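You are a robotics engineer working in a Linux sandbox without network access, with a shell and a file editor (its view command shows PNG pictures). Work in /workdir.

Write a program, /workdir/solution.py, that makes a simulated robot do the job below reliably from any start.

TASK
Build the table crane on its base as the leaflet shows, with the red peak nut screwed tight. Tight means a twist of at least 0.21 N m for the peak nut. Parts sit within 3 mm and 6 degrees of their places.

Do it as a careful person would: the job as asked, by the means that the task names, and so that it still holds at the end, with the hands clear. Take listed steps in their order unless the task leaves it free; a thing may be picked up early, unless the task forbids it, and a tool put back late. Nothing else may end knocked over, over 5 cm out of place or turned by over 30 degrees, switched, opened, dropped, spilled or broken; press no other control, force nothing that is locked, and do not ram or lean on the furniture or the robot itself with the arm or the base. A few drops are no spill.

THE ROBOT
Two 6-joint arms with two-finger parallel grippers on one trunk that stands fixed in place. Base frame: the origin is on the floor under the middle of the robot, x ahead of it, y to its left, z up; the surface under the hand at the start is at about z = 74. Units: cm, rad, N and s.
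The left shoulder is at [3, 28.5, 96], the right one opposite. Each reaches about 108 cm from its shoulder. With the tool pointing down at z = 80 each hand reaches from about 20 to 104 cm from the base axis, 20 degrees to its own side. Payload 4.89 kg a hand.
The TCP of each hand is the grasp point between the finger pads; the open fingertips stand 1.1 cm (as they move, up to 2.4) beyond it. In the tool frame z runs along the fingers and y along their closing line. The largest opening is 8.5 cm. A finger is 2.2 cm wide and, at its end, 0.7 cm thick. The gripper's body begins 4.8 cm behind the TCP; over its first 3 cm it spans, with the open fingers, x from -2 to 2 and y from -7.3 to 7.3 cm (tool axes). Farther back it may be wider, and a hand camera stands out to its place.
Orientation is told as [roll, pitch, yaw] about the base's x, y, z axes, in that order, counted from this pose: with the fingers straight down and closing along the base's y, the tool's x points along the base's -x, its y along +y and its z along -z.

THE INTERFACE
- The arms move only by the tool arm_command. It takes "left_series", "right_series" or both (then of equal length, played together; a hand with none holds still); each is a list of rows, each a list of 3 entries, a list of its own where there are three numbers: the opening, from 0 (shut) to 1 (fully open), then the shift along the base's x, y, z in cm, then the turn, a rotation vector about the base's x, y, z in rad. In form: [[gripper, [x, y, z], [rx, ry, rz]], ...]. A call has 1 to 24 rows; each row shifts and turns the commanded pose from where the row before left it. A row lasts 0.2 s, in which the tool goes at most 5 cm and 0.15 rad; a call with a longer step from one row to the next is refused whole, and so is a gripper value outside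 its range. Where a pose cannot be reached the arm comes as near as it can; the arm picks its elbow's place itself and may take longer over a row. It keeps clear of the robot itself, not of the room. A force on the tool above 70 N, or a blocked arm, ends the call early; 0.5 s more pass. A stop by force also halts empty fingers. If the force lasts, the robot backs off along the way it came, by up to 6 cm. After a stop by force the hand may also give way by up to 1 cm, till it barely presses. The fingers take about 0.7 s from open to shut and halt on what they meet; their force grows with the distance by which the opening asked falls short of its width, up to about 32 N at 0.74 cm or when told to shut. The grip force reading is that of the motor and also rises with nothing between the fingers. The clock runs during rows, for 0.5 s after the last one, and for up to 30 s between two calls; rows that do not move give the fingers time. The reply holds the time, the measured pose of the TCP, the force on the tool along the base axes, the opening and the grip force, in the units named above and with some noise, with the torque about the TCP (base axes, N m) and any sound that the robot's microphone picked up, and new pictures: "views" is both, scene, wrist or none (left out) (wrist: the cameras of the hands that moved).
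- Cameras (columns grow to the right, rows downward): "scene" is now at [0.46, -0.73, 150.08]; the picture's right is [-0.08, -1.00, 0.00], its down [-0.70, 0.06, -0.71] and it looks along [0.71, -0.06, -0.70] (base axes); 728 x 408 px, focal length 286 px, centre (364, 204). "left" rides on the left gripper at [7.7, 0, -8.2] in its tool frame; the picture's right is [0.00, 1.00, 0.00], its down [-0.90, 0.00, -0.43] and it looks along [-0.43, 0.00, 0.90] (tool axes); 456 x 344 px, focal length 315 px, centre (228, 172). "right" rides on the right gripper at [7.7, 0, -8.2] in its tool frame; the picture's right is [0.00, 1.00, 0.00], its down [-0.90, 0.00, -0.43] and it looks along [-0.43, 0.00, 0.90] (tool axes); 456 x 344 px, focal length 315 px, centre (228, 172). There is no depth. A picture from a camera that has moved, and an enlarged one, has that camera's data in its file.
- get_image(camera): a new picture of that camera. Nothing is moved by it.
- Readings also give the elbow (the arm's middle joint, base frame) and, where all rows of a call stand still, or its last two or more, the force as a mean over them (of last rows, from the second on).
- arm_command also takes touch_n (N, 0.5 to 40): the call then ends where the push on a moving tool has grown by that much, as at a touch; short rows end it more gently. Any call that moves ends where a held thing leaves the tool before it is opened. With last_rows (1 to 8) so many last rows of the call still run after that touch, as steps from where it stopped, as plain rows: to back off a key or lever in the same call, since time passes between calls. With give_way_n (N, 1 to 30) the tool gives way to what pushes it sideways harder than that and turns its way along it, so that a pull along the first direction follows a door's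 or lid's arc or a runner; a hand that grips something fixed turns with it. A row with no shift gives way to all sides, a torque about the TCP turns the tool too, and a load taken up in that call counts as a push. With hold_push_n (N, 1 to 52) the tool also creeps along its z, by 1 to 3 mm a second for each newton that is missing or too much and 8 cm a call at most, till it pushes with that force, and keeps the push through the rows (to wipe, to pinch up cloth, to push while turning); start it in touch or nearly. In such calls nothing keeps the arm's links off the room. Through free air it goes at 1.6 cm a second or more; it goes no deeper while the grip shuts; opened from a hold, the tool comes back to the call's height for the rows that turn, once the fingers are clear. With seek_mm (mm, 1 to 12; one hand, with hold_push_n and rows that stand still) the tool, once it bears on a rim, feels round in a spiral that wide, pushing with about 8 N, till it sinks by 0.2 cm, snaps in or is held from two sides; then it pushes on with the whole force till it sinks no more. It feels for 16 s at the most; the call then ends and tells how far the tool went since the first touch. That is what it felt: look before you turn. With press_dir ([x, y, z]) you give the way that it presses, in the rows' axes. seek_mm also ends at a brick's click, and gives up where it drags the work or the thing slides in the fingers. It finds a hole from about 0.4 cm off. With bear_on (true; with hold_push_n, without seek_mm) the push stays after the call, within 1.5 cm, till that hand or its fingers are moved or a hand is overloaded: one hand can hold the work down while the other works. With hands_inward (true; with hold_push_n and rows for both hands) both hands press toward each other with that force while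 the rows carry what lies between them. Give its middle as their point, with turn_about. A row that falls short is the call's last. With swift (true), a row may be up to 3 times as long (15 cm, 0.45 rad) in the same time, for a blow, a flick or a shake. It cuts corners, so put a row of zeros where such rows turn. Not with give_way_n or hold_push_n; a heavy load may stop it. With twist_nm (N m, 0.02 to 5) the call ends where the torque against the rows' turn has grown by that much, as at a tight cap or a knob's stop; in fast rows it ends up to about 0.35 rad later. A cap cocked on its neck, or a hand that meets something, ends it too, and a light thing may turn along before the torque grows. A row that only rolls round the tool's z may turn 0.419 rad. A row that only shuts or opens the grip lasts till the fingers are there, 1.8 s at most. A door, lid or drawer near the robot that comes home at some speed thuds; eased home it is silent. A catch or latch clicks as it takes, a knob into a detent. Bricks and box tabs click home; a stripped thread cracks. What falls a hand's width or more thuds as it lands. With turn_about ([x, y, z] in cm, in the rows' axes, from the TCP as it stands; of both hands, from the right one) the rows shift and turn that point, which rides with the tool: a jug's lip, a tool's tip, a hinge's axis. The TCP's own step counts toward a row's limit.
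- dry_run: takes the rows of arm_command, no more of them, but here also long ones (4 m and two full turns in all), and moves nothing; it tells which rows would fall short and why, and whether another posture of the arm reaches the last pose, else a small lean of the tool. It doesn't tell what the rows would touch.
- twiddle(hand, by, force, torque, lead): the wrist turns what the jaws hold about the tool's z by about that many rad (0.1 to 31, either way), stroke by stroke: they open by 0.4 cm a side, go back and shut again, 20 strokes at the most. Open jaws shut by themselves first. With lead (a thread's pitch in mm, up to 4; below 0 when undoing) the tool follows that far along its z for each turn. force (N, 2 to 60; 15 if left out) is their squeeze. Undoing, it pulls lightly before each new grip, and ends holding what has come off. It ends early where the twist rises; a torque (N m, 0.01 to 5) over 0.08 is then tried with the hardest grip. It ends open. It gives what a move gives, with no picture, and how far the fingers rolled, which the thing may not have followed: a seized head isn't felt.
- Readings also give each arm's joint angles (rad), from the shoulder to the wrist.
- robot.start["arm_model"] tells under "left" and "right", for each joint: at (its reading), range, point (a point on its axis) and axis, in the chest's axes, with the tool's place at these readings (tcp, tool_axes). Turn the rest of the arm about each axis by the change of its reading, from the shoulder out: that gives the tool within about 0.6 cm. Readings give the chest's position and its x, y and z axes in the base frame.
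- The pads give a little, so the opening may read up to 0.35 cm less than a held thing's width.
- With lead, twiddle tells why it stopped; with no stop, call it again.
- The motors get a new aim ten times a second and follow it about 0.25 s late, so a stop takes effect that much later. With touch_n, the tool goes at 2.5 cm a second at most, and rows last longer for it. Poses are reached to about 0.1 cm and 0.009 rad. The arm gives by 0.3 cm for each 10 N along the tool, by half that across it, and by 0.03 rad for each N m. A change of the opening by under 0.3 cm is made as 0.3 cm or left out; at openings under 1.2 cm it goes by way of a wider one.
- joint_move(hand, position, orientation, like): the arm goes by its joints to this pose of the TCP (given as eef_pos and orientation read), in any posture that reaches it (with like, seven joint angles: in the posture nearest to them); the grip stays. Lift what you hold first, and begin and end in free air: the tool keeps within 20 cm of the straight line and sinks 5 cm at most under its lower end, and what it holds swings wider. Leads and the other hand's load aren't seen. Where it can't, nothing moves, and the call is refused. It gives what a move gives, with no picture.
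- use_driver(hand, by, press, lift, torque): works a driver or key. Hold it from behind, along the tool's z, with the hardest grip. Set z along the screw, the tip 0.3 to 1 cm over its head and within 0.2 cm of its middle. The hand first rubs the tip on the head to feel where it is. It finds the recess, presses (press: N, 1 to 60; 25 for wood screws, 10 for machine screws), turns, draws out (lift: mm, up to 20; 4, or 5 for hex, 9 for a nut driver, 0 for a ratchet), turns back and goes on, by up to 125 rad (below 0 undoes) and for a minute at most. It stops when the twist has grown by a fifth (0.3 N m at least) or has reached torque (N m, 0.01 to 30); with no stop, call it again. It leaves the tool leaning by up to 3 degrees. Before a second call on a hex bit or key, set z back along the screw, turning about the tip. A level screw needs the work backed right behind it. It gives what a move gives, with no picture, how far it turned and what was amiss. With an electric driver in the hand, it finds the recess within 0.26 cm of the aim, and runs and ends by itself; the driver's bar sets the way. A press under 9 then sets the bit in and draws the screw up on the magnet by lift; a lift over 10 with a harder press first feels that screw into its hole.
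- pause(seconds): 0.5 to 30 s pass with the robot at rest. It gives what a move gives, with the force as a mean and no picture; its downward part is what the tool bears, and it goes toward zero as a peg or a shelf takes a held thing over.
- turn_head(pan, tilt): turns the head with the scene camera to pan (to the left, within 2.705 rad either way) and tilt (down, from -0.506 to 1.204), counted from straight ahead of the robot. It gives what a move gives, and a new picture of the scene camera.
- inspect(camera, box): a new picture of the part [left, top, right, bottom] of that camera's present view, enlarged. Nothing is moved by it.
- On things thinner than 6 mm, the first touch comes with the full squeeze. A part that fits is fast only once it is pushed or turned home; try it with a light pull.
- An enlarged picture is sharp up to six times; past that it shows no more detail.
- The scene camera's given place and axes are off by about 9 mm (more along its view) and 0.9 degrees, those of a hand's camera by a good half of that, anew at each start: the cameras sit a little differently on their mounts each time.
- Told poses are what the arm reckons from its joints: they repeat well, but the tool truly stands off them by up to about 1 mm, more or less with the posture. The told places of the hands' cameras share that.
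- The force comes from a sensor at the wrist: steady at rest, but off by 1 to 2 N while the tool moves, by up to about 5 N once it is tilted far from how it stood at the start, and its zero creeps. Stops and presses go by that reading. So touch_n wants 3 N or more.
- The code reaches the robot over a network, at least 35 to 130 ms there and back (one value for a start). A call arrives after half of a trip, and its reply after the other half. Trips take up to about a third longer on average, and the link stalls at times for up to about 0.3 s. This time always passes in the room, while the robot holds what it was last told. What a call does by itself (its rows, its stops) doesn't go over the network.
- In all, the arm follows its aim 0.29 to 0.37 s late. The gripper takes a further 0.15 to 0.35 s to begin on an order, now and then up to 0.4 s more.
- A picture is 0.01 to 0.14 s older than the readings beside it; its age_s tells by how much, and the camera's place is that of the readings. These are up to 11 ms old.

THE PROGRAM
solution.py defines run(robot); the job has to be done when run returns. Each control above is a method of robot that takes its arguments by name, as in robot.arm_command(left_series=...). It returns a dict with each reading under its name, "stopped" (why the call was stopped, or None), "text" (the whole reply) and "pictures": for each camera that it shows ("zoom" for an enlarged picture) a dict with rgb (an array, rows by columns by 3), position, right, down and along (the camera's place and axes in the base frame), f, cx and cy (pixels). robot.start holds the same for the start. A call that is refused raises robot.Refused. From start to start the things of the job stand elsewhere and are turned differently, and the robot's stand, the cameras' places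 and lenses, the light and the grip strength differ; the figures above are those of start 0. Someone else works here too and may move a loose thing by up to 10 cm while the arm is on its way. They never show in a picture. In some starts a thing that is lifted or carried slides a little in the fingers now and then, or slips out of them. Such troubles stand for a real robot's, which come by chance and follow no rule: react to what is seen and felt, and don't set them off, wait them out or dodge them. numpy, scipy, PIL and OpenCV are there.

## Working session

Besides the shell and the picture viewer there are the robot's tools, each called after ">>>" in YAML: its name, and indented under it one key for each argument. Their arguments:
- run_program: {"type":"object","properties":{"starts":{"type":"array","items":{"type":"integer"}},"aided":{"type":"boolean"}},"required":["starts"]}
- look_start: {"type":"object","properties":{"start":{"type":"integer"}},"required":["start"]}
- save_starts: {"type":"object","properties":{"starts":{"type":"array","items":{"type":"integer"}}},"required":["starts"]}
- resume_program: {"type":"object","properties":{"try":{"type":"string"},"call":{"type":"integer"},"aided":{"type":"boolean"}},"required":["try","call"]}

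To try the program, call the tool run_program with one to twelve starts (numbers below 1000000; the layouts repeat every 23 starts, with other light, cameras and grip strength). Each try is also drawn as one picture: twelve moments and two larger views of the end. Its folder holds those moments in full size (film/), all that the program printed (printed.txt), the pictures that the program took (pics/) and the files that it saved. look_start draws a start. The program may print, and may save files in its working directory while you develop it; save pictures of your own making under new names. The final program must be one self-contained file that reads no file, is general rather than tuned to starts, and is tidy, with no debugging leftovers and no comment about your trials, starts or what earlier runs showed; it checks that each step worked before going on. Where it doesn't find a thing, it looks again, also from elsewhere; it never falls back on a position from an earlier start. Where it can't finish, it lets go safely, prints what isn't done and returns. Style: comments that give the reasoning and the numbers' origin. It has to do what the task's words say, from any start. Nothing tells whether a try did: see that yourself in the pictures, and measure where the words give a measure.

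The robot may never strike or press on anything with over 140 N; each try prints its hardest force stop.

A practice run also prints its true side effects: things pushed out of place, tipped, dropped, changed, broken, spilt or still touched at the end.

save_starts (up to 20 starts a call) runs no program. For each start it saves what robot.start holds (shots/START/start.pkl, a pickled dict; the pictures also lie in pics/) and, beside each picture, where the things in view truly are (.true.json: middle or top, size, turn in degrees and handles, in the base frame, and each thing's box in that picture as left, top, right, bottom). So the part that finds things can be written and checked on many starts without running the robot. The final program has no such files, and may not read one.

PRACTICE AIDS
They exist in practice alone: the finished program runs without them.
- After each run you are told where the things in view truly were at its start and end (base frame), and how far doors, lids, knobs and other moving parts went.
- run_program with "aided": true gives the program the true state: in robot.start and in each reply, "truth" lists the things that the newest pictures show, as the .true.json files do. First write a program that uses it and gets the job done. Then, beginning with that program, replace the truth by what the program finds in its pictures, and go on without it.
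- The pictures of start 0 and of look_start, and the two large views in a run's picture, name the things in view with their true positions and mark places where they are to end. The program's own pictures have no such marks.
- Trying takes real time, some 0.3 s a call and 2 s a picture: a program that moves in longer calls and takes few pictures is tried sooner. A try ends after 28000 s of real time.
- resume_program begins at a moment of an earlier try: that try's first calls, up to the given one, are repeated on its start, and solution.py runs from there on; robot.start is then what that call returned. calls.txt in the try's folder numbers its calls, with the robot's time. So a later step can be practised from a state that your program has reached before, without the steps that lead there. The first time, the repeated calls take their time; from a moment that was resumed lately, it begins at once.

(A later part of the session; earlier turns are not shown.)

```bash
cd /workdir && cat src/j_build.py
```

```text
# ----------------------------------------------------------------- building

GENTLE = 30        # slows a straight move to 0.8 cm a second, so that a touch stops it within 0.2 cm
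PITCH_MM = 1.25    # of the nut's thread, from how far it sinks in a turn
TORQUE = .27       # the task asks for 0.21 N m; the reading is off by up to 0.03
PATIENCE = 12      # how much may go wrong at one step


class Builder:
    def __init__(self, robot):
        self.robot = robot
        self.hands = [Hand(robot, side) for side in ('left', 'right')]
        self.world = World(74.)
        self.watcher = Watcher(self.world, self.hands)
        self.planner = Planner(self.world, self.hands)
        self.tight = False
        self.aim = np.eye(4)    # the tool pose at which a hand was last to take or seat a part
        self.unsure_at = None   # a point round which the table needs a new look
        self.crane_unsure = False

    def build(self):
        """Does the next thing that needs doing, until all is done or too much has gone wrong at one step."""
        world, troubles = self.world, collections.Counter()
        while True:
            number = len(world.crane)
            try:
                if not number:
                    self.watcher.get_bearings(.4 * math.sin(2 * troubles[0]))
                    self.unsure_at = world.crane[0].middle if self.watcher.missing() else None
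                elif self.work():
                    return
            except (Trouble, self.robot.Refused) as trouble:
                print('Step %d: %s.' % (number, trouble))
                troubles[number] += getattr(trouble, 'weight', 1)
                if troubles[number] >= PATIENCE:
                    raise Stuck('step %d went wrong too often' % number)
                self.take_stock(trouble)

    def take_stock(self, trouble):
        """Notes what a trouble means for the steps that follow."""
        hand = self.watcher.active
        if isinstance(trouble, Dropped):
            self.forget(hand.holds)
            hand.holds = None
        elif not isinstance(trouble, Changed):
            self.planner.failed.append(self.aim)
        if self.unsure_at is None:
            self.unsure_at = self.aim[:3, 3] if apart(self.aim, hand.tool)[0] < 15 else hand.tool[:3, 3]

    def forget(self, thing):
        self.unsure_at = thing.middle
        self.world.things = self.world.others(thing)

    def work(self):
        """Does one piece of work.  Gives whether the crane is finished."""
        world, watcher = self.world, self.watcher
        self.tight = self.tight and len(world.crane) > NUT
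        if watcher.active.holds:
            self.put_down(watcher.active, self.planner.way_down(watcher.active), LIFT)
        elif self.crane_unsure:
            self.crane_unsure = False
            watcher.audit()
        elif self.unsure_at is not None:
            point, self.unsure_at = self.unsure_at, None
            watcher.look_round(point)
        elif len(world.crane) > NUT and not self.tight:
            self.tighten()
            self.square_up()
        elif not world.step:
            self.square_up()
            return True
        elif not any(world.adopt(thing) for thing in world.loose()):
            self.carry(self.planner.next_move())
        return False

    def carry(self, move):
        note('move', move.hand.side, move.thing.shape.name, move.final, move.cost, move.grip.pitch / DEG, tilts(move.pick) / DEG)
        self.take(move)
        if move.thing is self.world.crane[0]:
            self.slide(move.hand, move.place[:3, 3] - move.pick[:3, 3])
        elif move.final:
            self.put_in(move.hand, move.place)
        else:
            self.put_down(move.hand, move.place, LIFT)

    def take(self, move):
        """Looks at a part from close by, goes round it, grips it and checks the grip's width."""
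        world, watcher, hand, thing, grip = self.world, self.watcher, move.hand, move.thing, move.grip
        name, planned, self.aim = thing.shape.name, thing.pose, move.pick
        watcher.go(hand, watcher.vantage(hand, move.pick, grip.open, thing, apply(move.pick, [[0, 0, 1]])[0], (6, 9)), grip.open)
        views = [hand.look()]
        if watcher.refit(thing, views) is False:
            if thing in world.crane:
                self.crane_unsure = True
            else:
                self.forget(thing)
            raise Changed('the %s is no longer where it was' % name)
        if watcher.strike_missing(views, thing):
            raise Changed('a part beside the %s is no longer where it was' % name)
        pick = thing.pose @ inverse(planned) @ move.pick
        if not self.suits(hand, pick, grip.open, world.others(thing)):
            raise Trouble('the %s lies otherwise than planned' % name)
        self.go_round(hand, pick, name)
        hand.set_gap(0)
        note('gap', hand.gap, grip.width)
        # The pads give by up to 0.35 cm.
        if not -.5 < hand.gap - grip.width < .3:
            hand.set_gap(max(grip.open, hand.gap + 2 * SLACK))
            hand.straight(shifted(hand.tool, LIFT * UP))
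            raise Trouble('the fingers did not close on the %s as they should' % name)
        hand.holds, hand.grip, hand.width = thing, grip.tool, grip.width

    def go_round(self, hand, tool, name):
        """Lowers the open fingers round a part, ready to stop at a touch."""
        above = shifted(tool, LIFT * UP)
        way = find_way(self.world, hand.arm, hand.tool, above, hand.gap, self.world.things)
        # Feeling for a touch makes the hand slow, so a long way is gone without.
        if not way or len(way) > 1:
            self.watcher.go(hand, above)
            way = []
        stopped = hand.follow(way + [line(above if way else hand.tool, tool)], touch_n=5)
        note('at pick', stopped, hand.tool[:3, 3] - tool[:3, 3])
        if apart(hand.tool, tool)[0] > .3:
            hand.straight(shifted(hand.tool, LIFT * UP))
            raise Trouble('the hand did not get round the %s: %s' % (name, stopped))

    def suits(self, hand, T, gap, things):
        """Whether a hand can take up a pose, to within the models' doubt."""
        return hand.arm.spare(T[None])[0] > .1 and self.world.hand_room(hand.arm, T[None], gap, things)[0] > -.05

    def let_go(self, hand):
        hand.holds = None
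        hand.set_gap(hand.width + 2 * SLACK)

    def look_back(self, hand, thing):
        """Draws the open hand away from a part and looks at it."""
        gap = hand.opening * FULL_GAP
        self.watcher.go(hand, self.watcher.vantage(hand, hand.tool, gap, thing, thing.middle, (6, 9)), lift=LIFT)
        return hand.look()

    def check_grip(self, hand, view):
        """Measures how the part sits in the fingers, where it may have slid or turned.  Gives whether that was clear."""
        thing = hand.holds
        score, T = find_in_hand(thing.shape, thing.pose, view)
        change = inverse(hand.tool) @ T @ hand.grip
        note('in hand', thing.shape.name, score, change[:3, 3], turn_vector(change[:3, :3]) / DEG, hand.gap)
        if score > GOOD:
            thing.pose, hand.grip = T, inverse(T) @ hand.tool
        return score > GOOD

    def put_down(self, hand, place, lift):
        """Sets the held part on the table, with the tool about at place."""
        world, watcher, thing = self.world, self.watcher, hand.holds
        goal, self.aim = place @ inverse(hand.grip), place
        watcher.go(hand, shifted(place, LIFT * UP), lift=lift)
        view = hand.look()
        if watcher.strike_missing([view], thing):
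            self.unsure_at = place[:3, 3]
        self.check_grip(hand, view)
        # A part that has turned in the fingers is levelled again, as far as the hand has room.
        if self.suits(hand, goal @ hand.grip, hand.width + 2 * SLACK, world.others(thing)):
            place = goal @ hand.grip
            if sum(apart(hand.tool, shifted(place, LIFT * UP))) > .3:
                hand.straight(shifted(place, LIFT * UP))
        stopped = hand.straight(shifted(place, -.6 * UP), GENTLE / 1.5, touch_n=3)
        note('down', stopped, hand.tool[:3, 3] - place[:3, 3])
        if apply(thing.pose, thing.shape.corners)[:, 2].min() > world.table + .8:
            hand.straight(shifted(hand.tool, LIFT * UP))
            world.spots = world.spots[np.linalg.norm(world.spots - thing.middle[:2], axis=1) > 8]
            raise Changed('something is in the way where the %s was to be set down' % thing.shape.name)
        self.let_go(hand)
        thing.pose, thing.resting = goal, True
        if watcher.refit(thing, [self.look_back(hand, thing)]) is False:
            self.forget(thing)
            raise Changed('the %s did not stay as it was set down' % thing.shape.name)

    def slide(self, hand, shift):
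        """Slides the gripped base over the table."""
        base = hand.holds
        try:
            hand.straight(shifted(hand.tool, shift), 8)
        except Dropped:
            print('The base has slipped out of the fingers.')
        self.let_go(hand)
        base.pose = upright(base.pose, self.world.table)
        self.crane_unsure = not self.watcher.check_built(base, self.watcher.sights([self.look_back(hand, base)], base))

    def put_in(self, hand, place):
        """Takes the held part to its place on the crane, seats it, lets go and checks that it sits."""
        world, watcher, thing, step = self.world, self.watcher, hand.holds, self.world.step
        below, clear, lift, self.aim = world.crane[step.on], step.depth + .7, LIFT, place
        # Of the part's poses that are alike, the one that will match its seat is kept.
        hand.grip = inverse(world.place) @ place
        thing.pose = hand.tool @ inverse(hand.grip)

        def goal(height=0.):
            return shifted(world.place @ hand.grip, height * UP)

        # The chamfers take up about 0.15 cm; after two misses the hand feels round by that much.
        for aside in np.array([(0, 0, 0), (0, 0, 0), (1, 0, 0), (-1, 0, 0), (0, 1, 0), (0, -1, 0)]) * .14:
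            above = watcher.vantage(hand, goal(clear - LIFT), hand.gap, below, world.place[:3, 3], (LIFT + 1, LIFT + 4))
            watcher.go(hand, above, lift=lift)
            sights, lift = [], 0
            for last in (False, True):
                view = hand.look()
                if not self.check_grip(hand, view):
                    raise Trouble('it is not clear how the %s sits in the fingers' % step.name)
                sights += watcher.sights([view], below)
                seen = watcher.check_built(below, sights)
                if seen is False or last and seen is None and below is world.crane[0]:
                    self.crane_unsure = True
                    raise Changed('the %s is not where it was' % below.shape.name)
                if not all(self.suits(hand, goal(h), hand.width + SLACK, world.others(thing)) for h in (0, clear)):
                    raise Trouble('as the %s sits in the fingers, the hand has no room at its place' % step.name)
                if not last:
                    watcher.go(hand, goal(clear))
            if self.seat_part(hand, step, shifted(goal(), aside), clear):
                break
            hand.straight(goal(clear), 4)
        else:
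            raise Trouble('the %s does not go in' % step.name)
        self.let_go(hand)
        thing.pose = shifted(world.place, THREAD * UP * (step.name == 'nut'))
        if step.name != 'nut':
            self.check_seated(hand, thing, below)
        if not world.adopt(thing):
            raise Trouble('the %s does not sit in its place' % step.name)

    def seat_part(self, hand, step, goal, clear):
        """Lowers the held part into its place.  Gives whether it went all the way."""
        hand.straight(shifted(goal, clear * UP))
        note('above', hand.tool[:3, 3] - goal[:3, 3])
        # The arm gives by 0.3 cm for each 10 N, so it aims that much lower, and by 0.2 cm more for the doubt in height.
        end = THREAD * (step.name == 'nut')
        stopped = hand.straight(shifted(goal, (end - .2 - .03 * step.push) * UP), GENTLE, touch_n=step.push)
        note('push', stopped, hand.tool[:3, 3] - goal[:3, 3], hand.force)
        return hand.tool[2, 3] - goal[2, 3] < end + SEATED

    def check_seated(self, hand, thing, below):
        """Looks how a part that was just let go sits; in doubt, again from both sides."""
        world, watcher = self.world, self.watcher
        views = [self.look_back(hand, thing)]
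        for doubt, reaches in (([.1, .1, .3, .03, .03, .05], (.3, .15, .1)), (LEANING / 3, (1, .7, .5, .3, .15, .1))):
            watcher.check_built(below, watcher.sights(views, below))
            sights = watcher.sights(views, thing)
            T = fit(thing.shape, world.place, sights, doubt, reaches)
            score, seen = judge(thing.shape, T, sights, True)
            change = inverse(world.place) @ T
            note('seated', thing.shape.name, score, seen, change[:3, 3], turn_vector(change[:3, :3]) / DEG)
            if len(views) > 1 or score > GOOD + .1 and length(change[:3, 3]) < SEATED:
                break
            views += watcher.look_at(hand, thing.middle, 22, (1.3, .3), (-1.3, .3))
        thing.pose, thing.resting = T, False
        if score < GOOD:
            self.forget(thing)
            raise Changed('the %s is not to be seen in its place' % thing.shape.name)

    def reach_nut(self):
        """Brings open fingers round the nut's ring from straight above."""
        world, watcher, (jib, nut) = self.world, self.watcher, self.world.crane[JIB:NUT + 1]
        options = self.planner.options(nut.shape, nut.pose, world.others(nut), LIFT, .01)
        own = np.array([grip.cost for grip in nut.shape.grips])
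        hand = min(self.hands, key=lambda h: (options[h][0] + own).min() - (h is watcher.active))
        k = (options[hand][0] + own).argmin()
        if np.isinf(options[hand][0][k]):
            raise Stuck('no hand reaches the nut')
        self.aim, grip, before = options[hand][1][k], nut.shape.grips[k], nut.pose
        watcher.go(hand, shifted(self.aim, 5 * UP), grip.open)
        watcher.check_built(jib, watcher.sights([hand.look()], jib))
        self.go_round(hand, shifted(self.aim, (nut.pose - before)[:3, 3] * [1, 1, 0]), 'nut')
        hand.width = grip.width
        return hand

    def tighten(self):
        """Screws the nut down until the twist rises, and checks that it is then on its seat."""
        world, watcher, hand = self.world, self.watcher, self.watcher.active
        jib, nut = world.crane[JIB:NUT + 1]
        if length(hand.tool[:3, 3] - nut.middle) > 2 or tilts(hand.tool) > 3 * DEG:
            hand = self.reach_nut()
        above_nut = hand.tool[2, 3] - nut.pose[2, 3]
        # The thread takes about 38 rad.  The wrist drifts as it twiddles, so it is centred again every 9 rad.
        for _ in range(7):
            hand.straight(pose(nut.pose[:3, 3] + above_nut * UP, swing(hand.tool[:3, 2], -UP) @ hand.tool[:3, :3]), 4)
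            reply = hand.read(self.robot.twiddle(hand=hand.side, by=9., lead=PITCH_MM, torque=TORQUE))
            hand.opening = hand.gap / FULL_GAP
            views, seat_z = [hand.look()], seat(STEPS[NUT - 1], jib.pose)[2, 3]
            nut.pose = upright(nut.pose, max(nut.pose[2, 3] - reply['fingers rolled'] * PITCH_MM / 20 / math.pi, seat_z))
            if watcher.check_built(nut, watcher.sights(views, nut)) is False:
                world.crane = world.crane[:NUT]
                self.forget(nut)
                raise Changed('the nut is not on its stud')
            height = nut.pose[2, 3] - seat_z
            note('twiddle', reply['stopped'], reply['fingers rolled'], height, reply[hand.side + '_torque'], hand.tool[:3, 3] - nut.pose[:3, 3])
            if 'torque' in (reply['stopped'] or ''):
                self.tight = height < SEATED
                if self.tight:
                    nut.pose = seat(STEPS[NUT - 1], jib.pose)
                    break
                # It binds above its seat, so it is eased by a quarter turn to let it settle.
                hand.read(self.robot.twiddle(hand=hand.side, by=-1.5))
        hand.straight(shifted(hand.tool, LIFT * UP))
        if not self.tight:
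            raise Stuck('the nut does not get tight')

    def square_up(self):
        """Checks the crane and turns the jib back in line with the base.  Tightening twists the tower by the play of its joints."""
        world, (base, jib) = self.world, (self.world.crane[0], self.world.crane[JIB])
        for last in (False, False, True):
            self.watcher.audit()
            twist = heading(inverse(base.pose) @ jib.pose)
            note('twist', twist / DEG, (inverse(base.pose) @ jib.pose)[:3, 3], turn_vector((inverse(base.pose) @ jib.pose)[:3, :3]) / DEG)
            # 0.9 degrees are under 3 mm at the jib's tip.
            if abs(twist) < .9 * DEG or last:
                return
            hand = self.reach_nut()
            hand.set_gap(0)
            # The twist limit is far under what would undo the nut.
            stopped = hand.straight(turned_about(hand.tool, jib.pose[:3, 3], turn(-twist * UP)), 8, twist_nm=.1)
            note('turned', stopped)
            self.let_go(hand)
            hand.straight(shifted(hand.tool, LIFT * UP))
            deck = world.crane[JIB - 1]
            world.shift(deck, turned_about(deck.pose, jib.pose[:3, 3], turn(-twist * UP)))

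    def withdraw(self):
        """Leaves nothing in the fingers and takes both hands away from the table."""
        for hand in sorted(self.hands, key=lambda hand: hand is not self.watcher.active):
            try:
                if hand.holds:
                    self.put_down(hand, self.planner.way_down(hand), LIFT)
            except (Trouble, self.robot.Refused) as trouble:
                print('Letting go: %s.' % trouble)
            try:
                if hand.holds:
                    hand.straight(shifted(hand.tool, (self.world.table - hand.tool[2, 3]) * UP), 10, touch_n=3)
            except (Trouble, self.robot.Refused) as trouble:
                print('Letting go: %s.' % trouble)
            try:
                if hand.holds:
                    self.let_go(hand)
                self.watcher.go(hand, hand.rest)
            except (Trouble, self.robot.Refused) as trouble:
                print('Drawing back: %s.' % trouble)


def run(robot):
    builder = Builder(robot)
    try:
        builder.build()
        print('The crane is built and its nut is tight.')
    except Trouble as trouble:
        left = [step.name for step in STEPS[max(len(builder.world.crane) - 1, 0):]]
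        print('Gave up: %s. Not built in: %s. The nut is %s.'
              % (trouble, ', '.join(left) or 'nothing', 'tight' if builder.tight else 'not tight'))
    builder.withdraw()
```

```bash
cd /workdir/dev && for f in harness.py snap.py rec.py tt.py show.py vt.py replay.py ed.py truth.py t8.py sheet.py ../x.sh; do echo "#### $f"; cat $f; done
```

```text
#### harness.py
"""Development only: runs the program with recording and notes in a file."""
import sys,time,traceback,pickle,resource; sys.path.insert(0,'/workdir/dev')
import numpy as np, crane as C, rec, snap
def fmt(a):
    if isinstance(a,(float,np.floating)): return '%.2f'%a
    if isinstance(a,(tuple,list,np.ndarray)): return '['+' '.join(fmt(x) for x in a)+']'
    return str(a)[:48]
class Stop(BaseException): pass
def run(robot,hook=None,main=None,resume=None,limit=1400,until=None):
    """resume: (run, call).  until(builder): ends the try when true at the start of a piece of work."""
    r=rec.Rec(robot,resume and snap.start(resume[0]),resume[1] if resume else 0); log=open('notes.txt','w'); B=[]; t0=time.process_time(); w0=time.time(); sf=open('snaps.pkl','wb')
    t00=robot.start.get('t',0) or 0
    def note(*a): log.write('%3d %5.0f %4.0f '%(r.n,r.t,time.time()-w0)+' '.join(map(fmt,a))+'\n'); log.flush()
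    C.note=note
    def pr(*a): log.write('%3d %5.0f %4.0f !! '%(r.n,r.t,time.time()-w0)+' '.join(map(str,a))+'\n'); log.flush(); print('%d %.0fs'%(r.n,r.t),*a)
    C.print=pr
    init,look,work=C.Builder.__init__,C.Hand.look,C.Builder.work
    def binit(s,rb):
        init(s,rb); B.append(s)
        if resume: snap.restore(s,snap.load(resume[0])[resume[1]])
        if hook: hook(s,r,note)
    def hlook(h):
        if r.t>t00+limit: raise Stop('dev time limit')
        w=B[0].world; r.tag=sys._getframe(1).f_code.co_name
        r.note('world',h.side,h.tool,h.gap,[(t.shape.name,t.pose,t is h.holds) for t in w.things],h.mount,w.table)
        return look(h)
    def bwork(b):
        pickle.dump((r.n,snap.take(b)),sf); sf.flush()
        if until and until(b): raise Stop('until')
        return work(b)
    C.Builder.__init__=binit; C.Hand.look=hlook; C.Builder.work=bwork
    try: (main or C.run)(r)
    except Stop as e: print('STOP',e)
    except Exception: note('CRASH'); print(traceback.format_exc()[-1200:])
    finally: C.Builder.__init__=init; C.Hand.look=look; C.Builder.work=work
    print('calls',r.n,'t',r.t,'cpu %.0f real %.0f'%(time.process_time()-t0,time.time()-w0),'MB',resource.getrusage(resource.RUSAGE_SELF).ru_maxrss//1000)
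#### snap.py
"""Development only: the builder's state as plain data."""
import sys; sys.path.insert(0,'/workdir/dev')
import pickle,glob,numpy as np,crane as C
def take(b):
    w=b.world; th=w.things; ix=lambda t:th.index(t) if t in th else None
    return dict(things=[(t.shape.name,t.pose.copy(),t.resting) for t in th],crane=[ix(t) for t in w.crane],spots=w.spots,table=w.table,
      hands=[dict({k:getattr(h,k) for k in('mount','offset','opening','white','grip','width','tool','gap','force')},holds=ix(h.holds)) for h in b.hands],
      active=b.hands.index(b.watcher.active),cleared=[(ix(t),p) for t,p in b.planner.cleared.items() if t in th],failed=list(b.planner.failed),
      own={k:v for k,v in vars(b).items() if k in('tight','aim','unsure_at','crane_unsure')})
def restore(b,s):
    w=b.world; w.things=th=[C.Thing(w.kit[n],T,r) for n,T,r in s['things']]; w.crane=[th[i] for i in s['crane']]; w.spots=s['spots']; w.table=s['table']
    for h,d in zip(b.hands,s['hands']):
        for k,v in d.items(): setattr(h,k,v)
        h.holds=None if d['holds'] is None else th[d['holds']]
    b.watcher.active=b.hands[s['active']]; b.planner.cleared={th[i]:p for i,p in s['cleared']}; b.planner.failed=list(s['failed'])
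    for k,v in s['own'].items(): setattr(b,k,v)
def load(run):
    d=sorted(glob.glob(f'/workdir/runs/{run}*'))[0]; f=open(d+'/snaps.pkl','rb'); out={}
    while True:
        try: n,s=pickle.load(f); out.setdefault(n,s)
        except EOFError: return out
def start(run): return pickle.load(open(sorted(glob.glob(f'/workdir/runs/{run}*'))[0]+'/rec.pkl','rb'))[2]
if __name__=='__main__':
    import replay
    run=sys.argv[1]; r=replay.Fake(run,int(sys.argv[2])); f=open(f'/workdir/runs/{run}/snaps.pkl','wb'); work=C.Builder.work
    def w(b): pickle.dump((r.n,take(b)),f); f.flush(); return work(b)
    C.Builder.work=w
    try: C.Builder(r).build()
    except replay.End as e: print(run,e,r.n)
#### rec.py
"""Development only: records every call and reply."""
import pickle,time,numpy as np
class Rec:
    def __init__(s,robot,start=None,n=0):
        s._r=robot; s.start=start or robot.start; s.Refused=robot.Refused; s.f=open('rec.pkl','wb'); s.n=n; s.tag=''; s.last=robot.start; s.t=0
        pickle.dump(('start',{},dict(s.start),''),s.f)
        for _ in range(n): pickle.dump(('skip',{},{},''),s.f)
    def note(s,*a): pickle.dump(('note',a,None,s.tag),s.f); s.f.flush()
    def __getattr__(s,name):
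        fn=getattr(s._r,name)
        def call(**k):
            s.n+=1
            try: r=fn(**k)
            except s.Refused as e: pickle.dump((name,k,{'refused':str(e)},s.tag),s.f); raise
            s.last=r; s.t=r.get('t',s.t)
            pickle.dump((name,k,dict(r),s.tag),s.f); s.f.flush()
            return r
        return call
def load(run):
    import glob
    f=open(sorted(glob.glob(f'/workdir/runs/{run}*'))[0]+'/rec.pkl','rb'); out=[]
    while True:
        try: out.append(pickle.load(f))
        except EOFError: return out
#### tt.py
"""truth and replies of a recorded run: tt.py RUN from to [names]"""
import sys; sys.path.insert(0,'/workdir/dev')
import rec,numpy as np
L=[x for x in rec.load(sys.argv[1]) if x[0]!='note']
a,b=int(sys.argv[2]),int(sys.argv[3]); names=sys.argv[4].split(',') if len(sys.argv)>4 else []
for n in range(a,min(b+1,len(L))):
    name,k,r,tag=L[n]
    if name=='get_image':
        print(n,'IMG',tag,'; '.join('%s %s y%.0f t%.0f'%(t['name'].split()[-1],t['centre'],t['yaw'],t['tilt']) for t in r.get('truth',[]) if any(x in t['name'] for x in names)))
    else:
        s=k.get('hand') or ('left' if 'left_series' in k else 'right')
        ser=k.get(s+'_series')
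        print(n,'%.0f'%r.get('t',0),name[:7],s[0],len(ser) if ser else '',np.sum([x[1] for x in ser],0).round(2) if ser else '', 'op%.2f'%(ser[0][0]*8.53) if ser else '',r.get(s+'_eef_pos'),r.get(s+'_orientation'),r.get(s+'_wrist_force'),r.get(s+'_finger_gap'),(r.get('stopped') or r.get('refused') or '')[:70],{a:b for a,b in k.items() if 'series' not in a}, r.get('sound',''), [l for l in r.get('text','').split('\n') if 'sound' in l or 'microph' in l])
#### show.py
import sys; sys.path.insert(0,'/workdir/dev')
import rec,cv2,numpy as np
from sheet import sheet
def pics(run):
    out=[];n=-1
    for name,k,r,tag in rec.load(run):
        if name=='note': continue
        n+=1
        if name in('get_image','inspect'):
            for c,P in r['pictures'].items(): out.append((n,tag,P))
    return out
if __name__=='__main__':
    ims=[]
    for n,tag,P in pics(sys.argv[1]):
        if len(sys.argv)>2 and not(int(sys.argv[2])<=n<=int(sys.argv[3])): continue
        if len(sys.argv)>4 and sys.argv[4] not in tag: continue
        im=(255*(P['rgb']/255.)**.8).astype('uint8').copy(); cv2.putText(im,'%d %s'%(n,tag),(3,14),0,.5,(255,0,255),1,cv2.LINE_AA); ims.append(im)
    sheet(ims[:24],'/workdir/pics/o.png',4)
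#### vt.py
"""Development only: views from recorded runs."""
import sys; sys.path.insert(0,'/workdir/dev')
from crane import *
import crane,rec,truth,pickle,time,copy
from sheet import sheet
np.set_printoptions(precision=3,suppress=True,linewidth=200)
K=make_kit()
class FH: pass
def load(run,ns=None):
    """n -> view, with .things (Thing list) and .held"""
    L=rec.load(run); S=L[0][2]; H={}
    for side in('left','right'): H[side]=Hand(type('R',(),{'start':S}),side)
    V={};n=0
    for i,(name,k,r,tag) in enumerate(L[1:]):
        if name=='note': note=k; continue
        n+=1
        if name=='get_image' and (ns is None or n in ns):
            _,side,tool,gap,things,mount,table=note; h=copy.copy(H[side]); h.tool,h.gap,h.mount=tool,gap,mount
            v=View(h,tool,gap).expose(r['pictures'][side]['rgb']); H[side].white=h.white; v.tag=tag; v.n=n; v.table=table; v.rgb=r['pictures'][side]['rgb']
            v.things=[Thing(K[a],b) for a,b,c in things]; v.held=next((t for t,x in zip(v.things,things) if x[2]),None); v.truth=r.get('truth'); V[n]=v
    return V
def canvas(v,s=2,g=.8):
    im=cv2.resize((255*np.clip(v.image*.6,0,1)**g).astype('uint8'),None,fx=s,fy=s,interpolation=cv2.INTER_CUBIC)
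    cv2.putText(im,str(v.n),(3,20),0,.7,(255,0,255),1,cv2.LINE_AA); return im
def draw(im,v,shape,T,sight=None,s=2,col=None):
    m=Marks(sight or Sight(v,[]),shape,T).match(.1)
    for p,st,o in zip(v.project(apply(T,m.points))[0],m.strength,m.offsets):
        c=col or ((0,255,255) if st>.5 and abs(o)<1.5 else (255,0,255) if st>.5 else (255,255,255))
        cv2.circle(im,tuple(np.round(((p+.5)*s-.5)*16).astype(int)),12,c,-1,cv2.LINE_AA,4)
    return im
#### replay.py
"""Development only: runs the program against the recorded replies of a try."""
import sys; sys.path.insert(0,'/workdir/dev')
import numpy as np, rec, crane as C, harness, os, time
class End(BaseException): pass
class Fake:
    class Refused(Exception): pass
    def __init__(s,run,upto=10**9):
        L=[x for x in rec.load(run) if x[0]!='note']; s.start=L[0][2]; s.L=L[1:]; s.n=0; s.t=0; s.upto=upto
    def __getattr__(s,name):
        def call(**k):
            if s.n>=min(len(s.L),s.upto): raise End('end')
            nm,kk,r,tag=s.L[s.n]
            if nm!=name: raise End('call %d: %s instead of %s'%(s.n+1,name,nm))
            s.n+=1; s.t=r.get('t',s.t)
            if r.get('refused'): raise s.Refused(r['refused'])
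            return r
        return call
def replay(run,upto=10**9,quiet=0):
    r=Fake(run,upto); t0=time.process_time()
    def note(*a):
        if r.n>=quiet: print('%3d %5.0f cpu%4.0f '%(r.n,r.t,time.process_time()-t0)+' '.join(map(harness.fmt,a)))
    C.note=note
    b=C.Builder(r)
    try: b.build()
    except End as e: print('END',e)
    except C.Trouble as e: print('TROUBLE',e)
    return b
if __name__=='__main__':
    replay(sys.argv[1],*map(int,sys.argv[2:]))
#### ed.py
def sub(p,*pairs):
    p='/workdir/src/'+p; s=open(p).read()
    for a,b in pairs:
        assert s.count(a)==1,(p,a,s.count(a)); s=s.replace(a,b)
    open(p,'w').write(s)
def between(p,a,b,new):
    p='/workdir/src/'+p; s=open(p).read()
    i=s.index(a); j=s.index(b,i) if b else len(s)
    open(p,'w').write(s[:i]+new+s[j:])
#### truth.py
"""Development only: true poses from the practice aids."""
import json,numpy as np
import crane as C
NAMES={'ballast slab':'slab','counterweight':'counterweight','crane base':'base','crane cab':'cab','crane jib':'jib','crane winch':'winch','hook block':'hook','mast section':'mast','peak nut':'nut','slewing deck':'deck'}
CEN={'slab':(0,0,.8),'counterweight':(0,0,1.5),'base':(0,0,1.9),'cab':(0,0,1.5),'jib':(3.6,0,1.1),'winch':(0,0,1.5),'hook':(0,0,-1.7),'mast':(0,0,3.3),'nut':(0,0,2.2),'deck':(0,-1.35,2.75)}
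def topose(K,t):
    n=NAMES[t['name']]; s=K[n]; yaw=np.radians(t['yaw'])
    if t['tilt']<8:
        R=C.spin(yaw)[:3,:3]
    else:
        r=s.rests[0]; h=np.arctan2(r[1,2],r[0,2]); want=yaw-(np.pi/2-.035 if n=='hook' else 0)
        R=(C.spin(want-h)@r)[:3,:3]
    T=C.pose(np.array(t['centre'])-R@CEN[n],R)
    if t['tilt']>=8: T[2,3]=74+s.rests[0][2,3]
    return n,T
def layout(K,i):
    th={}
    for c in('scene','left','right'):
        for t in json.load(open(f'/workdir/shots/{i%23}/pics/000_{c}.true.json'))['things']: th[(t['name'],tuple(t['centre']))]=t
    return [topose(K,t) for k,t in sorted(th.items())]
_K=None
def world(K,i):
    import pickle,os
    old=C.make_kit; C.make_kit=lambda:K; w=C.World(74.); C.make_kit=old
    w.things=[C.Thing(K[n],T) for n,T in layout(K,i)]; w.crane=w.all('base')
    if os.path.exists('/workdir/dev/fixed.pkl'):
        w.things+=[C.Thing(K[n],T) for n,T in pickle.load(open('/workdir/dev/fixed.pkl','rb'))[i%23].items() if T is not None]
    return w
#### t8.py
"""offline run of the planner"""
from vt import *
class FR: start=pickle.load(open('/workdir/shots/0/start.pkl','rb'))
H=[Hand(FR,h) for h in('left','right')]
def sim(w,tag,verbose=False):
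    P=Planner(w,H); w.spots=grid(np.arange(62,92,2.),np.arange(-44,45,2.)); o=[]; t0=time.time(); n=0; worst=0
    while len(w.crane)<16 and n<40:
        n+=1; t1=time.time()
        try: m=P.next_move()
        except Trouble as e: o.append('FAIL '+str(e)); break
        worst=max(worst,time.time()-t1); t=m.thing; nm=t.shape.name; arm=m.hand.arm
        rise=STEPS[len(w.crane)-1].depth+1 if m.final else LIFT
        if find_way(w,arm,m.hand.rest,shifted(m.pick,LIFT*UP),m.grip.open,w.things) is None: o.append('NOWAY-to-'+nm)
        if nm!='base' and not True: o.append('NOWAY-carry-'+nm)
        old=t.middle; t.pose=m.place@inverse(m.grip.tool)
        if find_way(w,arm,shifted(m.place,LIFT*UP),m.hand.rest,m.grip.open,w.things) is None: o.append('NOWAY-from-'+nm)
        roll=abs(np.arcsin(m.pick[2,1]))/DEG
        d='%s%s'%(m.hand.side[0].upper(),nm[:4])+('(%.1f p%.0f t%.0f%s)'%(m.cost,m.grip.pitch/DEG,tilts(m.pick)/DEG,' r%.0f'%roll if roll>2 else '') if m.cost>1.2 or verbose else '')
        if m.final: w.crane.append(t); o.append(d)
        else: o.append('*'+d+'%s>%s'%(old[:2].round().astype(int),t.middle[:2].round().astype(int)))
    print(tag,'n=%d %.0fs max %.0f:'%(n,time.time()-t0,worst),*o,flush=True)
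if __name__=='__main__':
    for i in map(int,sys.argv[1:]): sim(truth.world(K,i),i)
#### sheet.py
import sys
from PIL import Image, ImageDraw
import numpy as np
def sheet(files,out,cols=4,gamma=1.0,scale=1.0):
    ims=[Image.open(f).convert('RGB') if isinstance(f,str) else Image.fromarray(f) for f in files]
    if scale!=1: ims=[i.resize((int(i.width*scale),int(i.height*scale)),Image.LANCZOS) for i in ims]
    w=max(i.width for i in ims);h=max(i.height for i in ims)
    W=Image.new('RGB',(w*min(cols,len(ims)),h*((len(ims)+cols-1)//cols)))
    for k,i in enumerate(ims):
        if gamma!=1: i=Image.fromarray((255*(np.asarray(i)/255.)**gamma).astype('uint8'))
        if isinstance(files[k],str): ImageDraw.Draw(i).text((3,3),files[k].split('/')[-1],fill=(255,255,0))
        W.paste(i,((k%cols)*w,(k//cols)*h))
    W.save(out)
if __name__=='__main__':
    sheet(sys.argv[4:],sys.argv[1],int(sys.argv[2]),float(sys.argv[3]))
#### ../x.sh
#!/bin/bash
# runs a scratch script from stdin with the dev helpers
cat > /workdir/dev/scratch_$$.py; cd /workdir/dev; python scratch_$$.py "$@"; rm scratch_$$.py
```

```bash
cd /workdir/runs && cut -c1-150 014_start19/notes.txt | head -150
```

```text
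 18    24   75 found base 0.77 [78.34 -3.81 74.59] 0.21 0
 26    43  133 calibrated right [-0.49 -0.03 -0.16 0.01 -0.00 0.01 -0.23 -0.49 -0.07 -0.01] [0.76 0.74 0.83 0.70]
 35    68  207 calibrated left [-0.46 0.18 -0.40 -0.00 -0.00 -0.00 -0.10 -0.50 0.01 -0.00] [0.73 0.68 0.82 0.72]
 35    68  208 found mast 0.85 [63.88 -27.46 77.00] 0.44 0
 35    68  208 found mast 0.81 [72.49 -37.31 76.99] 0.89 0
 35    68  209 found mast 0.76 [61.76 -19.15 76.91] 0.39 0
 35    68  210 found jib 0.85 [93.84 -10.54 74.79] 0.67 0
 35    68  211 found deck 0.76 [75.72 -18.42 75.55] 0.49 0
 35    68  211 found slab 0.94 [90.47 21.71 74.69] 0.23 0
 35    68  212 found slab 0.91 [78.13 39.42 74.73] 1.16 0
 35    68  212 found slab 0.93 [66.44 40.58 74.76] 0.86 0
 35    68  212 found slab 0.93 [78.73 18.14 74.79] 1.03 0
 35    68  213 found cab 0.77 [60.95 -1.07 75.49] 0.38 0
 35    68  213 found winch 0.73 [78.70 29.26 75.23] 0.37 0
 35    68  214 found nut 0.83 [87.75 -21.78 75.31] 100.29 0
 35    68  214 found hook 0.77 [62.26 -10.63 75.27] 80.08 0
 35    68  215 found counterweight 0.83 [94.07 33.05 75.41] 0.15 0
 35    68  215 found counterweight 0.84 [62.96 31.84 75.44] 0.55 0
 35    68  215 found stand 0.89 [84.44 -31.84 76.59] 0.46 0
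 35    68  217 move left slab True 0.38 0.00 0.23
 37    82  249 refit slab 0.92 [0.10 0.01]
 38    86  255 at pick None [-0.03 -0.02 0.01]
 39    88  262 gap 3.60 3.60
 41    92  279 in hand slab 0.94 [-0.01 -0.02 0.01] [-0.27 0.03 -0.24] 3.60
 41    92  279 built base 0.87 0.62 [0.01 -0.05 -0.01] [-0.05 -0.06 0.64]
 43    93  286 in hand slab 0.95 [-0.00 0.00 0.00] [0.18 0.03 -0.01] 3.60
 43    93  287 built base 0.86 1.18 [-0.00 0.01 0.02] [0.03 -0.01 -0.02]
 44    95  290 above [-0.01 -0.01 3.45]
 46   102  317 push None [0.01 -0.04 -0.02] [-2.50 1.50 9.10]
 49   106  329 built base 0.85 0.81 [-0.01 -0.01 -0.02] [-0.07 0.09 -0.06]
 49   106  330 seated slab 0.96 0.93 [0.03 -0.02 0.07] [-0.31 0.07 0.29]
 49   106  330 move left slab True 0.41 0.00 1.03
 51   109  339 refit slab 0.94 [0.08 0.01]
 52   112  347 at pick None [-0.02 -0.00 0.01]
 53   114  354 gap 3.60 3.60
 55   118  368 in hand slab 0.97 [-0.03 -0.03 -0.01] [-0.24 -0.26 -0.22] 3.60
 55   118  368 built base 0.76 0.62 [0.01 0.09 0.01] [0.10 -0.00 -0.09]
 57   119  376 in hand slab 0.96 [-0.00 -0.01 0.01] [-0.52 0.15 -0.01] 3.60
 57   119  376 built base 0.76 1.22 [-0.00 0.00 -0.00] [0.05 0.02 -0.00]
 58   120  381 above [0.08 0.02 3.44]
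 60   128  406 push None [0.04 -0.02 0.00] [-1.80 0.90 9.30]
 63   131  419 built base 0.77 0.74 [0.01 -0.02 0.02] [-0.13 -0.05 0.03]
 63   131  419 seated slab 0.95 0.92 [0.02 -0.00 0.06] [-0.36 -0.21 -0.09]
 63   131  419 move left slab True 0.33 0.00 0.86
 65   135  431 refit slab 0.95 [0.09 0.01]
 66   138  438 at pick None [-0.01 0.01 0.01]
 67   141  446 gap 3.60 3.60
 69   146  466 in hand slab 0.93 [0.01 -0.03 -0.00] [-0.57 0.39 -0.15] 3.60
 69   146  466 built base 0.83 0.55 [-0.01 -0.07 -0.02] [0.01 -0.02 0.10]
 71   147  472 in hand slab 0.95 [-0.00 0.01 0.00] [0.46 0.08 -0.02] 3.60
 71   147  472 built base 0.82 1.10 [0.01 -0.00 0.01] [0.04 -0.01 0.02]
 72   148  476 above [-0.04 -0.02 1.92]
 73   153  494 push None [0.01 -0.04 0.00] [-1.90 0.70 8.70]
 76   156  509 built base 0.82 0.63 [0.01 -0.01 -0.02] [-0.03 -0.01 -0.05]
 76   156  509 seated slab 0.93 1.00 [0.03 -0.03 0.02] [-0.22 -0.36 0.10]
 76   156  509 move left slab True 0.43 0.00 1.16
 78   160  520 refit slab 0.92 [0.08 0.01]
 79   164  528 at pick None [0.01 0.02 0.01]
 80   165  533 gap 3.60 3.60
 81   167  541 !! Step 4: the slab has left the fingers.
    Step 4: the slab has left the fingers.
 85   174  563 found slab 0.96 [81.22 39.25 74.77] 0.55 0
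 85   174  563 move left slab True 0.30 0.00 0.55
 88   181  579 refit slab 0.92 [0.06 0.01]
 89   185  586 at pick None [0.04 -0.02 0.05]
 90   187  594 gap 3.60 3.60
 91   190  607 !! Step 4: the slab has left the fingers.
    Step 4: the slab has left the fingers.
 95   196  629 found slab 0.89 [79.39 16.40 74.76] 0.37 0
 95   196  629 move left slab True 0.28 0.00 0.37
 97   202  644 refit slab 0.93 [0.03 0.01]
 98   205  653 at pick None [-0.04 -0.00 -0.01]
 99   207  660 gap 3.60 3.60
101   210  672 in hand slab 0.95 [-0.04 -0.01 0.02] [0.43 -0.01 -0.23] 3.60
101   210  672 built base 0.78 0.56 [0.00 0.10 0.01] [0.12 0.05 -0.07]
103   211  678 in hand slab 0.96 [-0.00 -0.00 0.01] [-0.21 0.17 -0.02] 3.60
103   211  678 built base 0.78 1.12 [-0.02 -0.01 0.01] [0.05 -0.01 -0.03]
104   213  682 above [-0.05 -0.00 1.88]
105   217  704 push None [0.00 -0.05 -0.03] [-2.80 1.50 10.80]
108   220  717 built base 0.77 0.59 [0.01 -0.00 -0.02] [-0.22 0.03 0.08]
108   220  717 seated slab 0.91 1.00 [0.03 -0.05 0.05] [-0.39 0.17 -0.14]
108   220  719 move right mast True 0.00 0.00 0.44
111   230  749 refit mast 0.91 [0.10 0.01]
112   234  758 at pick None [-0.10 0.00 0.06]
113   236  764 gap 4.35 4.40
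115   239  779 in hand mast 0.89 [-0.09 -0.04 0.59] [0.03 1.13 0.00] 4.35
115   239  779 built base 0.85 0.41 [-0.00 -0.06 0.02] [0.09 -0.01 -0.59]
117   241  786 in hand mast 0.92 [-0.00 0.00 0.01] [-0.05 0.05 -0.04] 4.35
117   241  786 built base 0.85 0.78 [0.00 0.01 -0.00] [0.07 -0.01 0.00]
118   243  791 above [0.00 0.08 1.95]
119   247  814 push None [0.00 0.03 -0.03] [-2.60 -4.30 10.10]
122   251  829 built base 0.78 0.33 [-0.01 0.02 -0.02] [0.00 0.02 0.13]
122   251  829 seated mast 0.86 1.00 [-0.01 -0.17 0.07] [-1.08 0.12 -0.37]
122   251  829 move right mast True 0.01 0.00 0.89
124   254  838 refit mast 0.89 [0.12 0.02]
125   257  847 at pick None [0.04 -0.02 -0.06]
126   259  854 gap 4.35 4.40
128   263  871 in hand mast 0.88 [0.06 -0.04 -0.00] [-0.19 0.02 0.20] 4.35
128   263  871 built mast 0.85 0.57 [0.06 0.04 0.03] [-0.55 -0.28 -0.50]
130   265  878 in hand mast 0.91 [-0.00 -0.00 -0.00] [0.11 0.06 0.08] 4.35
130   265  878 built mast 0.86 0.97 [-0.00 -0.02 -0.01] [0.03 -0.00 0.17]
131   266  884 above [0.00 0.06 1.88]
132   271  911 push None [0.04 0.03 -0.02] [1.00 -0.70 7.50]
135   274  927 built mast 0.93 0.30 [-0.04 0.04 -0.02] [0.62 0.25 0.25]
135   274  927 seated mast 0.91 1.00 [-0.00 -0.00 -0.01] [-0.57 -0.16 -0.14]
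135   274  928 move right mast True 0.01 0.00 0.39
137   277  935 refit mast 0.91 [0.05 0.01]
138   280  945 at pick None [0.03 0.04 -0.07]
139   282  953 gap 4.35 4.40
141   285  967 in hand mast 0.84 [0.04 -0.03 -0.08] [0.16 0.25 -0.06] 4.35
141   285  967 built mast 0.82 0.59 [-0.01 0.06 0.01] [-0.19 -0.08 -0.05]
143   287  976 in hand mast 0.86 [0.01 -0.01 -0.01] [0.28 0.02 0.20] 4.35
143   287  976 built mast 0.83 0.94 [-0.00 -0.01 -0.00] [-0.05 0.01 -0.06]
144   288  980 above [-0.04 -0.04 1.93]
145   292 1002 push stopped in row 19 (right hand): the force on the [0.01 -0.03 0.01] [0.00 -0.10 1.70]
148   296 1014 built mast 0.87 0.29 [0.04 -0.04 -0.00] [0.31 0.05 -1.50]
148   296 1014 seated mast 0.84 1.00 [-0.03 -0.00 -0.00] [-0.58 0.05 1.77]
148   296 1014 move right deck True 0.02 0.00 0.49
150   299 1023 refit deck 0.84 [0.02 0.01]
151   302 1032 at pick None [0.04 -0.04 -0.06]
152   304 1040 gap 5.36 5.36
154   308 1054 in hand deck 0.75 [0.02 -0.04 0.02] [-0.59 0.72 0.16] 5.36
154   308 1054 built mast 0.86 0.35 [-0.03 0.11 -0.00] [0.11 0.26 -0.13]
156   310 1061 in hand deck 0.75 [0.00 -0.00 0.00] [-0.02 -0.04 0.00] 5.36
156   310 1061 built mast 0.87 0.35 [0.00 0.00 0.00] [-0.02 -0.00 0.03]
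157   312 1066 above [-0.04 0.07 1.86]
158   316 1087 push None [0.00 0.04 -0.09] [-0.60 0.60 7.40]
161   319 1103 built mast 0.00 0.00 [-0.00 0.00 0.01] [-0.09 -0.26 0.00]
161   319 1103 seated deck 0.81 1.00 [-0.03 0.00 -0.09] [0.06 -0.01 -0.27]
161   319 1103 move right jib True 0.73 20.00 19.86
163   325 1117 refit jib 0.93 [0.02 0.02]
164   328 1126 at pick None [-0.00 0.01 0.03]
165   329 1130 gap 2.99 3.00
167   333 1143 in hand jib 0.87 [0.00 -0.01 0.07] [0.17 -0.19 0.27] 2.99
167   333 1143 built deck 0.72 0.67 [-0.05 -0.00 -0.02] [0.24 -0.20 -0.23]
169   335 1152 in hand jib 0.86 [0.02 0.00 -0.01] [0.18 -0.03 -0.08] 2.99
169   335 1152 built deck 0.73 1.31 [-0.02 -0.00 -0.02] [0.06 0.01 -0.07]
170   337 1159 above [-0.02 -0.01 3.89]
172   344 1191 push None [0.00 0.01 0.01] [-0.90 -1.00 7.10]
175   348 1209 built deck 0.84 0.76 [0.01 0.00 0.02] [-0.25 0.02 0.26]
175   348 1209 seated jib 0.91 0.65 [0.02 -0.01 0.11] [-0.16 1.69 -0.33]
175   348 1211 move right nut False 4.71 110.00 9.71
177   355 1232 refit nut 0.34 [0.18 0.10]
177   355 1232 refit nut 0.29 [0.17 0.03]
177   355 1232 !! Step 10: the nut is no longer where it was.
    Step 10: the nut is no longer where it was.
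181   362 1252 found nut 0.85 [87.33 -22.38 75.35] 101.80 0
181   362 1254 move right nut False 4.71 110.00 8.20
183   366 1264 refit nut 0.84 [0.08 0.01]
184   370 1274 at pick None [0.03 0.05 -0.00]
```

```bash
cd /workdir/dev && cut -c1-170 ../runs/015_start2/notes.txt | head -90; python show.py 015_start2 222 330
```

```text
222     0    1 move left winch True 0.34 10.00 10.01
225   592   13 refit winch 0.88 [0.10 0.01]
226   595   16 at pick None [0.03 0.01 0.03]
227   596   18 gap 2.59 2.60
229   600   25 in hand winch 0.76 [-0.13 -0.00 0.13] [0.26 1.24 0.14] 2.59
229   600   25 built jib 0.87 0.42 [-0.02 -0.09 -0.01] [-0.41 -0.23 -0.14]
231   601   29 in hand winch 0.75 [0.03 0.00 -0.06] [0.01 0.20 0.18] 2.59
231   601   29 built jib 0.85 0.84 [-0.00 -0.00 0.01] [0.12 0.06 0.07]
234   605   37 stage 0.45 None [0.03 -0.00 0.46] [0.86 0.41] [0.03 0.02 0.02] [-0.01 -0.17 -0.04]
236   607   43 stage 0.10 None [0.02 0.01 0.12] [0.86 0.42] [0.04 0.02 0.02] [0.22 -0.29 -0.16]
239   610   48 built jib 0.89 0.70 [-0.03 -0.03 0.03] [-0.25 -0.01 -0.18]
239   610   48 seated winch 0.77 0.84 [-0.07 -0.06 0.02] [-0.63 0.27 1.20]
239   610   49 move right cab True 0.62 0.00 1.35
242   621   60 refit cab 0.85 [0.12 0.02]
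243   624   64 at pick None [0.01 -0.01 -0.03]
244   625   65 gap 3.00 3.00
246   631   75 in hand cab 0.82 [-0.03 0.03 -0.04] [0.81 2.15 -0.27] 3.00
246   631   75 built deck 0.69 0.28 [0.06 -0.01 0.00] [-0.09 0.00 -0.70]
248   632   78 in hand cab 0.79 [-0.05 -0.01 0.02] [-0.09 0.82 0.36] 3.00
248   632   78 built deck 0.73 0.50 [-0.00 0.02 -0.00] [0.01 0.01 -0.36]
251   636   87 stage 0.45 None [0.01 -0.03 0.46] [0.78 0.19] [0.00 0.14 -0.08] [0.25 0.10 -0.06]
253   638   93 stage 0.10 None [-0.02 -0.03 0.12] [0.73 0.19] [0.00 0.07 -0.20] [-1.32 0.13 -0.14]
256   641   99 built deck 0.78 0.27 [0.00 0.04 0.00] [-0.06 -0.09 0.20]
256   641   99 seated cab 0.80 1.00 [0.01 -0.15 0.17] [0.84 0.11 -0.43]
256   641  100 move right hook True 1.33 50.00 30.99
258   646  106 refit hook 0.86 [0.19 0.01]
259   650  110 at pick None [0.01 0.02 0.03]
260   651  112 gap 2.37 2.40
262   656  120 in hand hook 0.87 [-0.11 -0.00 0.21] [-0.13 0.15 0.18] 2.37
262   656  120 built jib 0.91 0.46 [-0.12 0.04 0.01] [-0.00 0.37 0.54]
264   657  124 in hand hook 0.86 [-0.01 -0.01 0.00] [-0.01 0.11 -0.19] 2.37
264   657  124 built jib 0.91 0.90 [0.01 0.02 -0.03] [0.14 -0.17 -0.06]
267   663  131 stage 3.30 None [0.01 -0.03 3.29] [0.88 0.40] [-0.09 0.04 0.10] [-0.24 0.34 -0.13]
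269   667  137 stage 1.20 None [0.00 -0.02 1.19] [0.89 0.34] [-0.03 0.04 -0.09] [-0.30 -0.29 -0.11]
271   669  141 stage 0.45 None [0.01 -0.01 0.47] [0.85 0.34] [-0.05 -0.01 -0.06] [0.26 -0.28 0.09]
273   671  144 stage 0.10 None [0.00 -0.00 0.10] [0.86 0.29] [-0.00 0.06 -0.10] [0.35 -0.43 -0.12]
276   674  148 built jib 0.83 0.43 [0.00 0.00 -0.02] [0.07 -0.00 -0.02]
276   674  148 seated hook 0.89 0.78 [0.10 -0.01 0.09] [-0.14 0.31 0.67]
276   674  148 move left counterweight True 0.35 10.00 10.22
279   684  158 refit counterweight 0.89 [0.09 0.01]
280   687  161 at pick None [0.06 0.00 -0.03]
281   688  162 gap 2.81 2.80
283   692  169 in hand counterweight 0.74 [-0.12 -0.02 0.03] [0.21 1.41 -0.21] 2.81
283   692  169 built jib 0.84 0.39 [0.09 -0.06 0.02] [0.39 -0.22 0.32]
285   693  171 in hand counterweight 0.80 [-1.30 -0.01 0.26] [0.36 30.54 -0.16] 2.81
285   693  171 built jib 0.83 0.74 [-0.00 -0.01 0.01] [-0.05 -0.03 0.03]
288   698  181 stage 0.45 stopped in row 9 (left hand): the force on the t [-0.02 0.03 0.68] [0.83 0.34] [0.14 0.01 -0.01] [-0.17 0.16 -0.06]
290   700  192 stage 0.10 None [0.06 -0.00 0.19] [0.52 0.29] [0.28 -0.02 -0.09] [-0.30 0.52 -0.98]
293   704  199 built jib 0.78 0.45 [0.04 0.04 -0.01] [0.03 -0.16 -0.65]
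293   704  199 seated counterweight 0.56 0.72 [-0.06 -0.02 -0.01] [-0.79 1.15 0.35]
297   711  208 built jib 0.69 1.53 [-0.06 -0.04 0.03] [-0.30 0.19 -0.23]
297   711  208 seated counterweight 0.60 2.23 [-0.38 0.18 -0.42] [3.84 6.19 2.17]
297   711  208 !! Step 14: the counterweight does not sit in its place.
```

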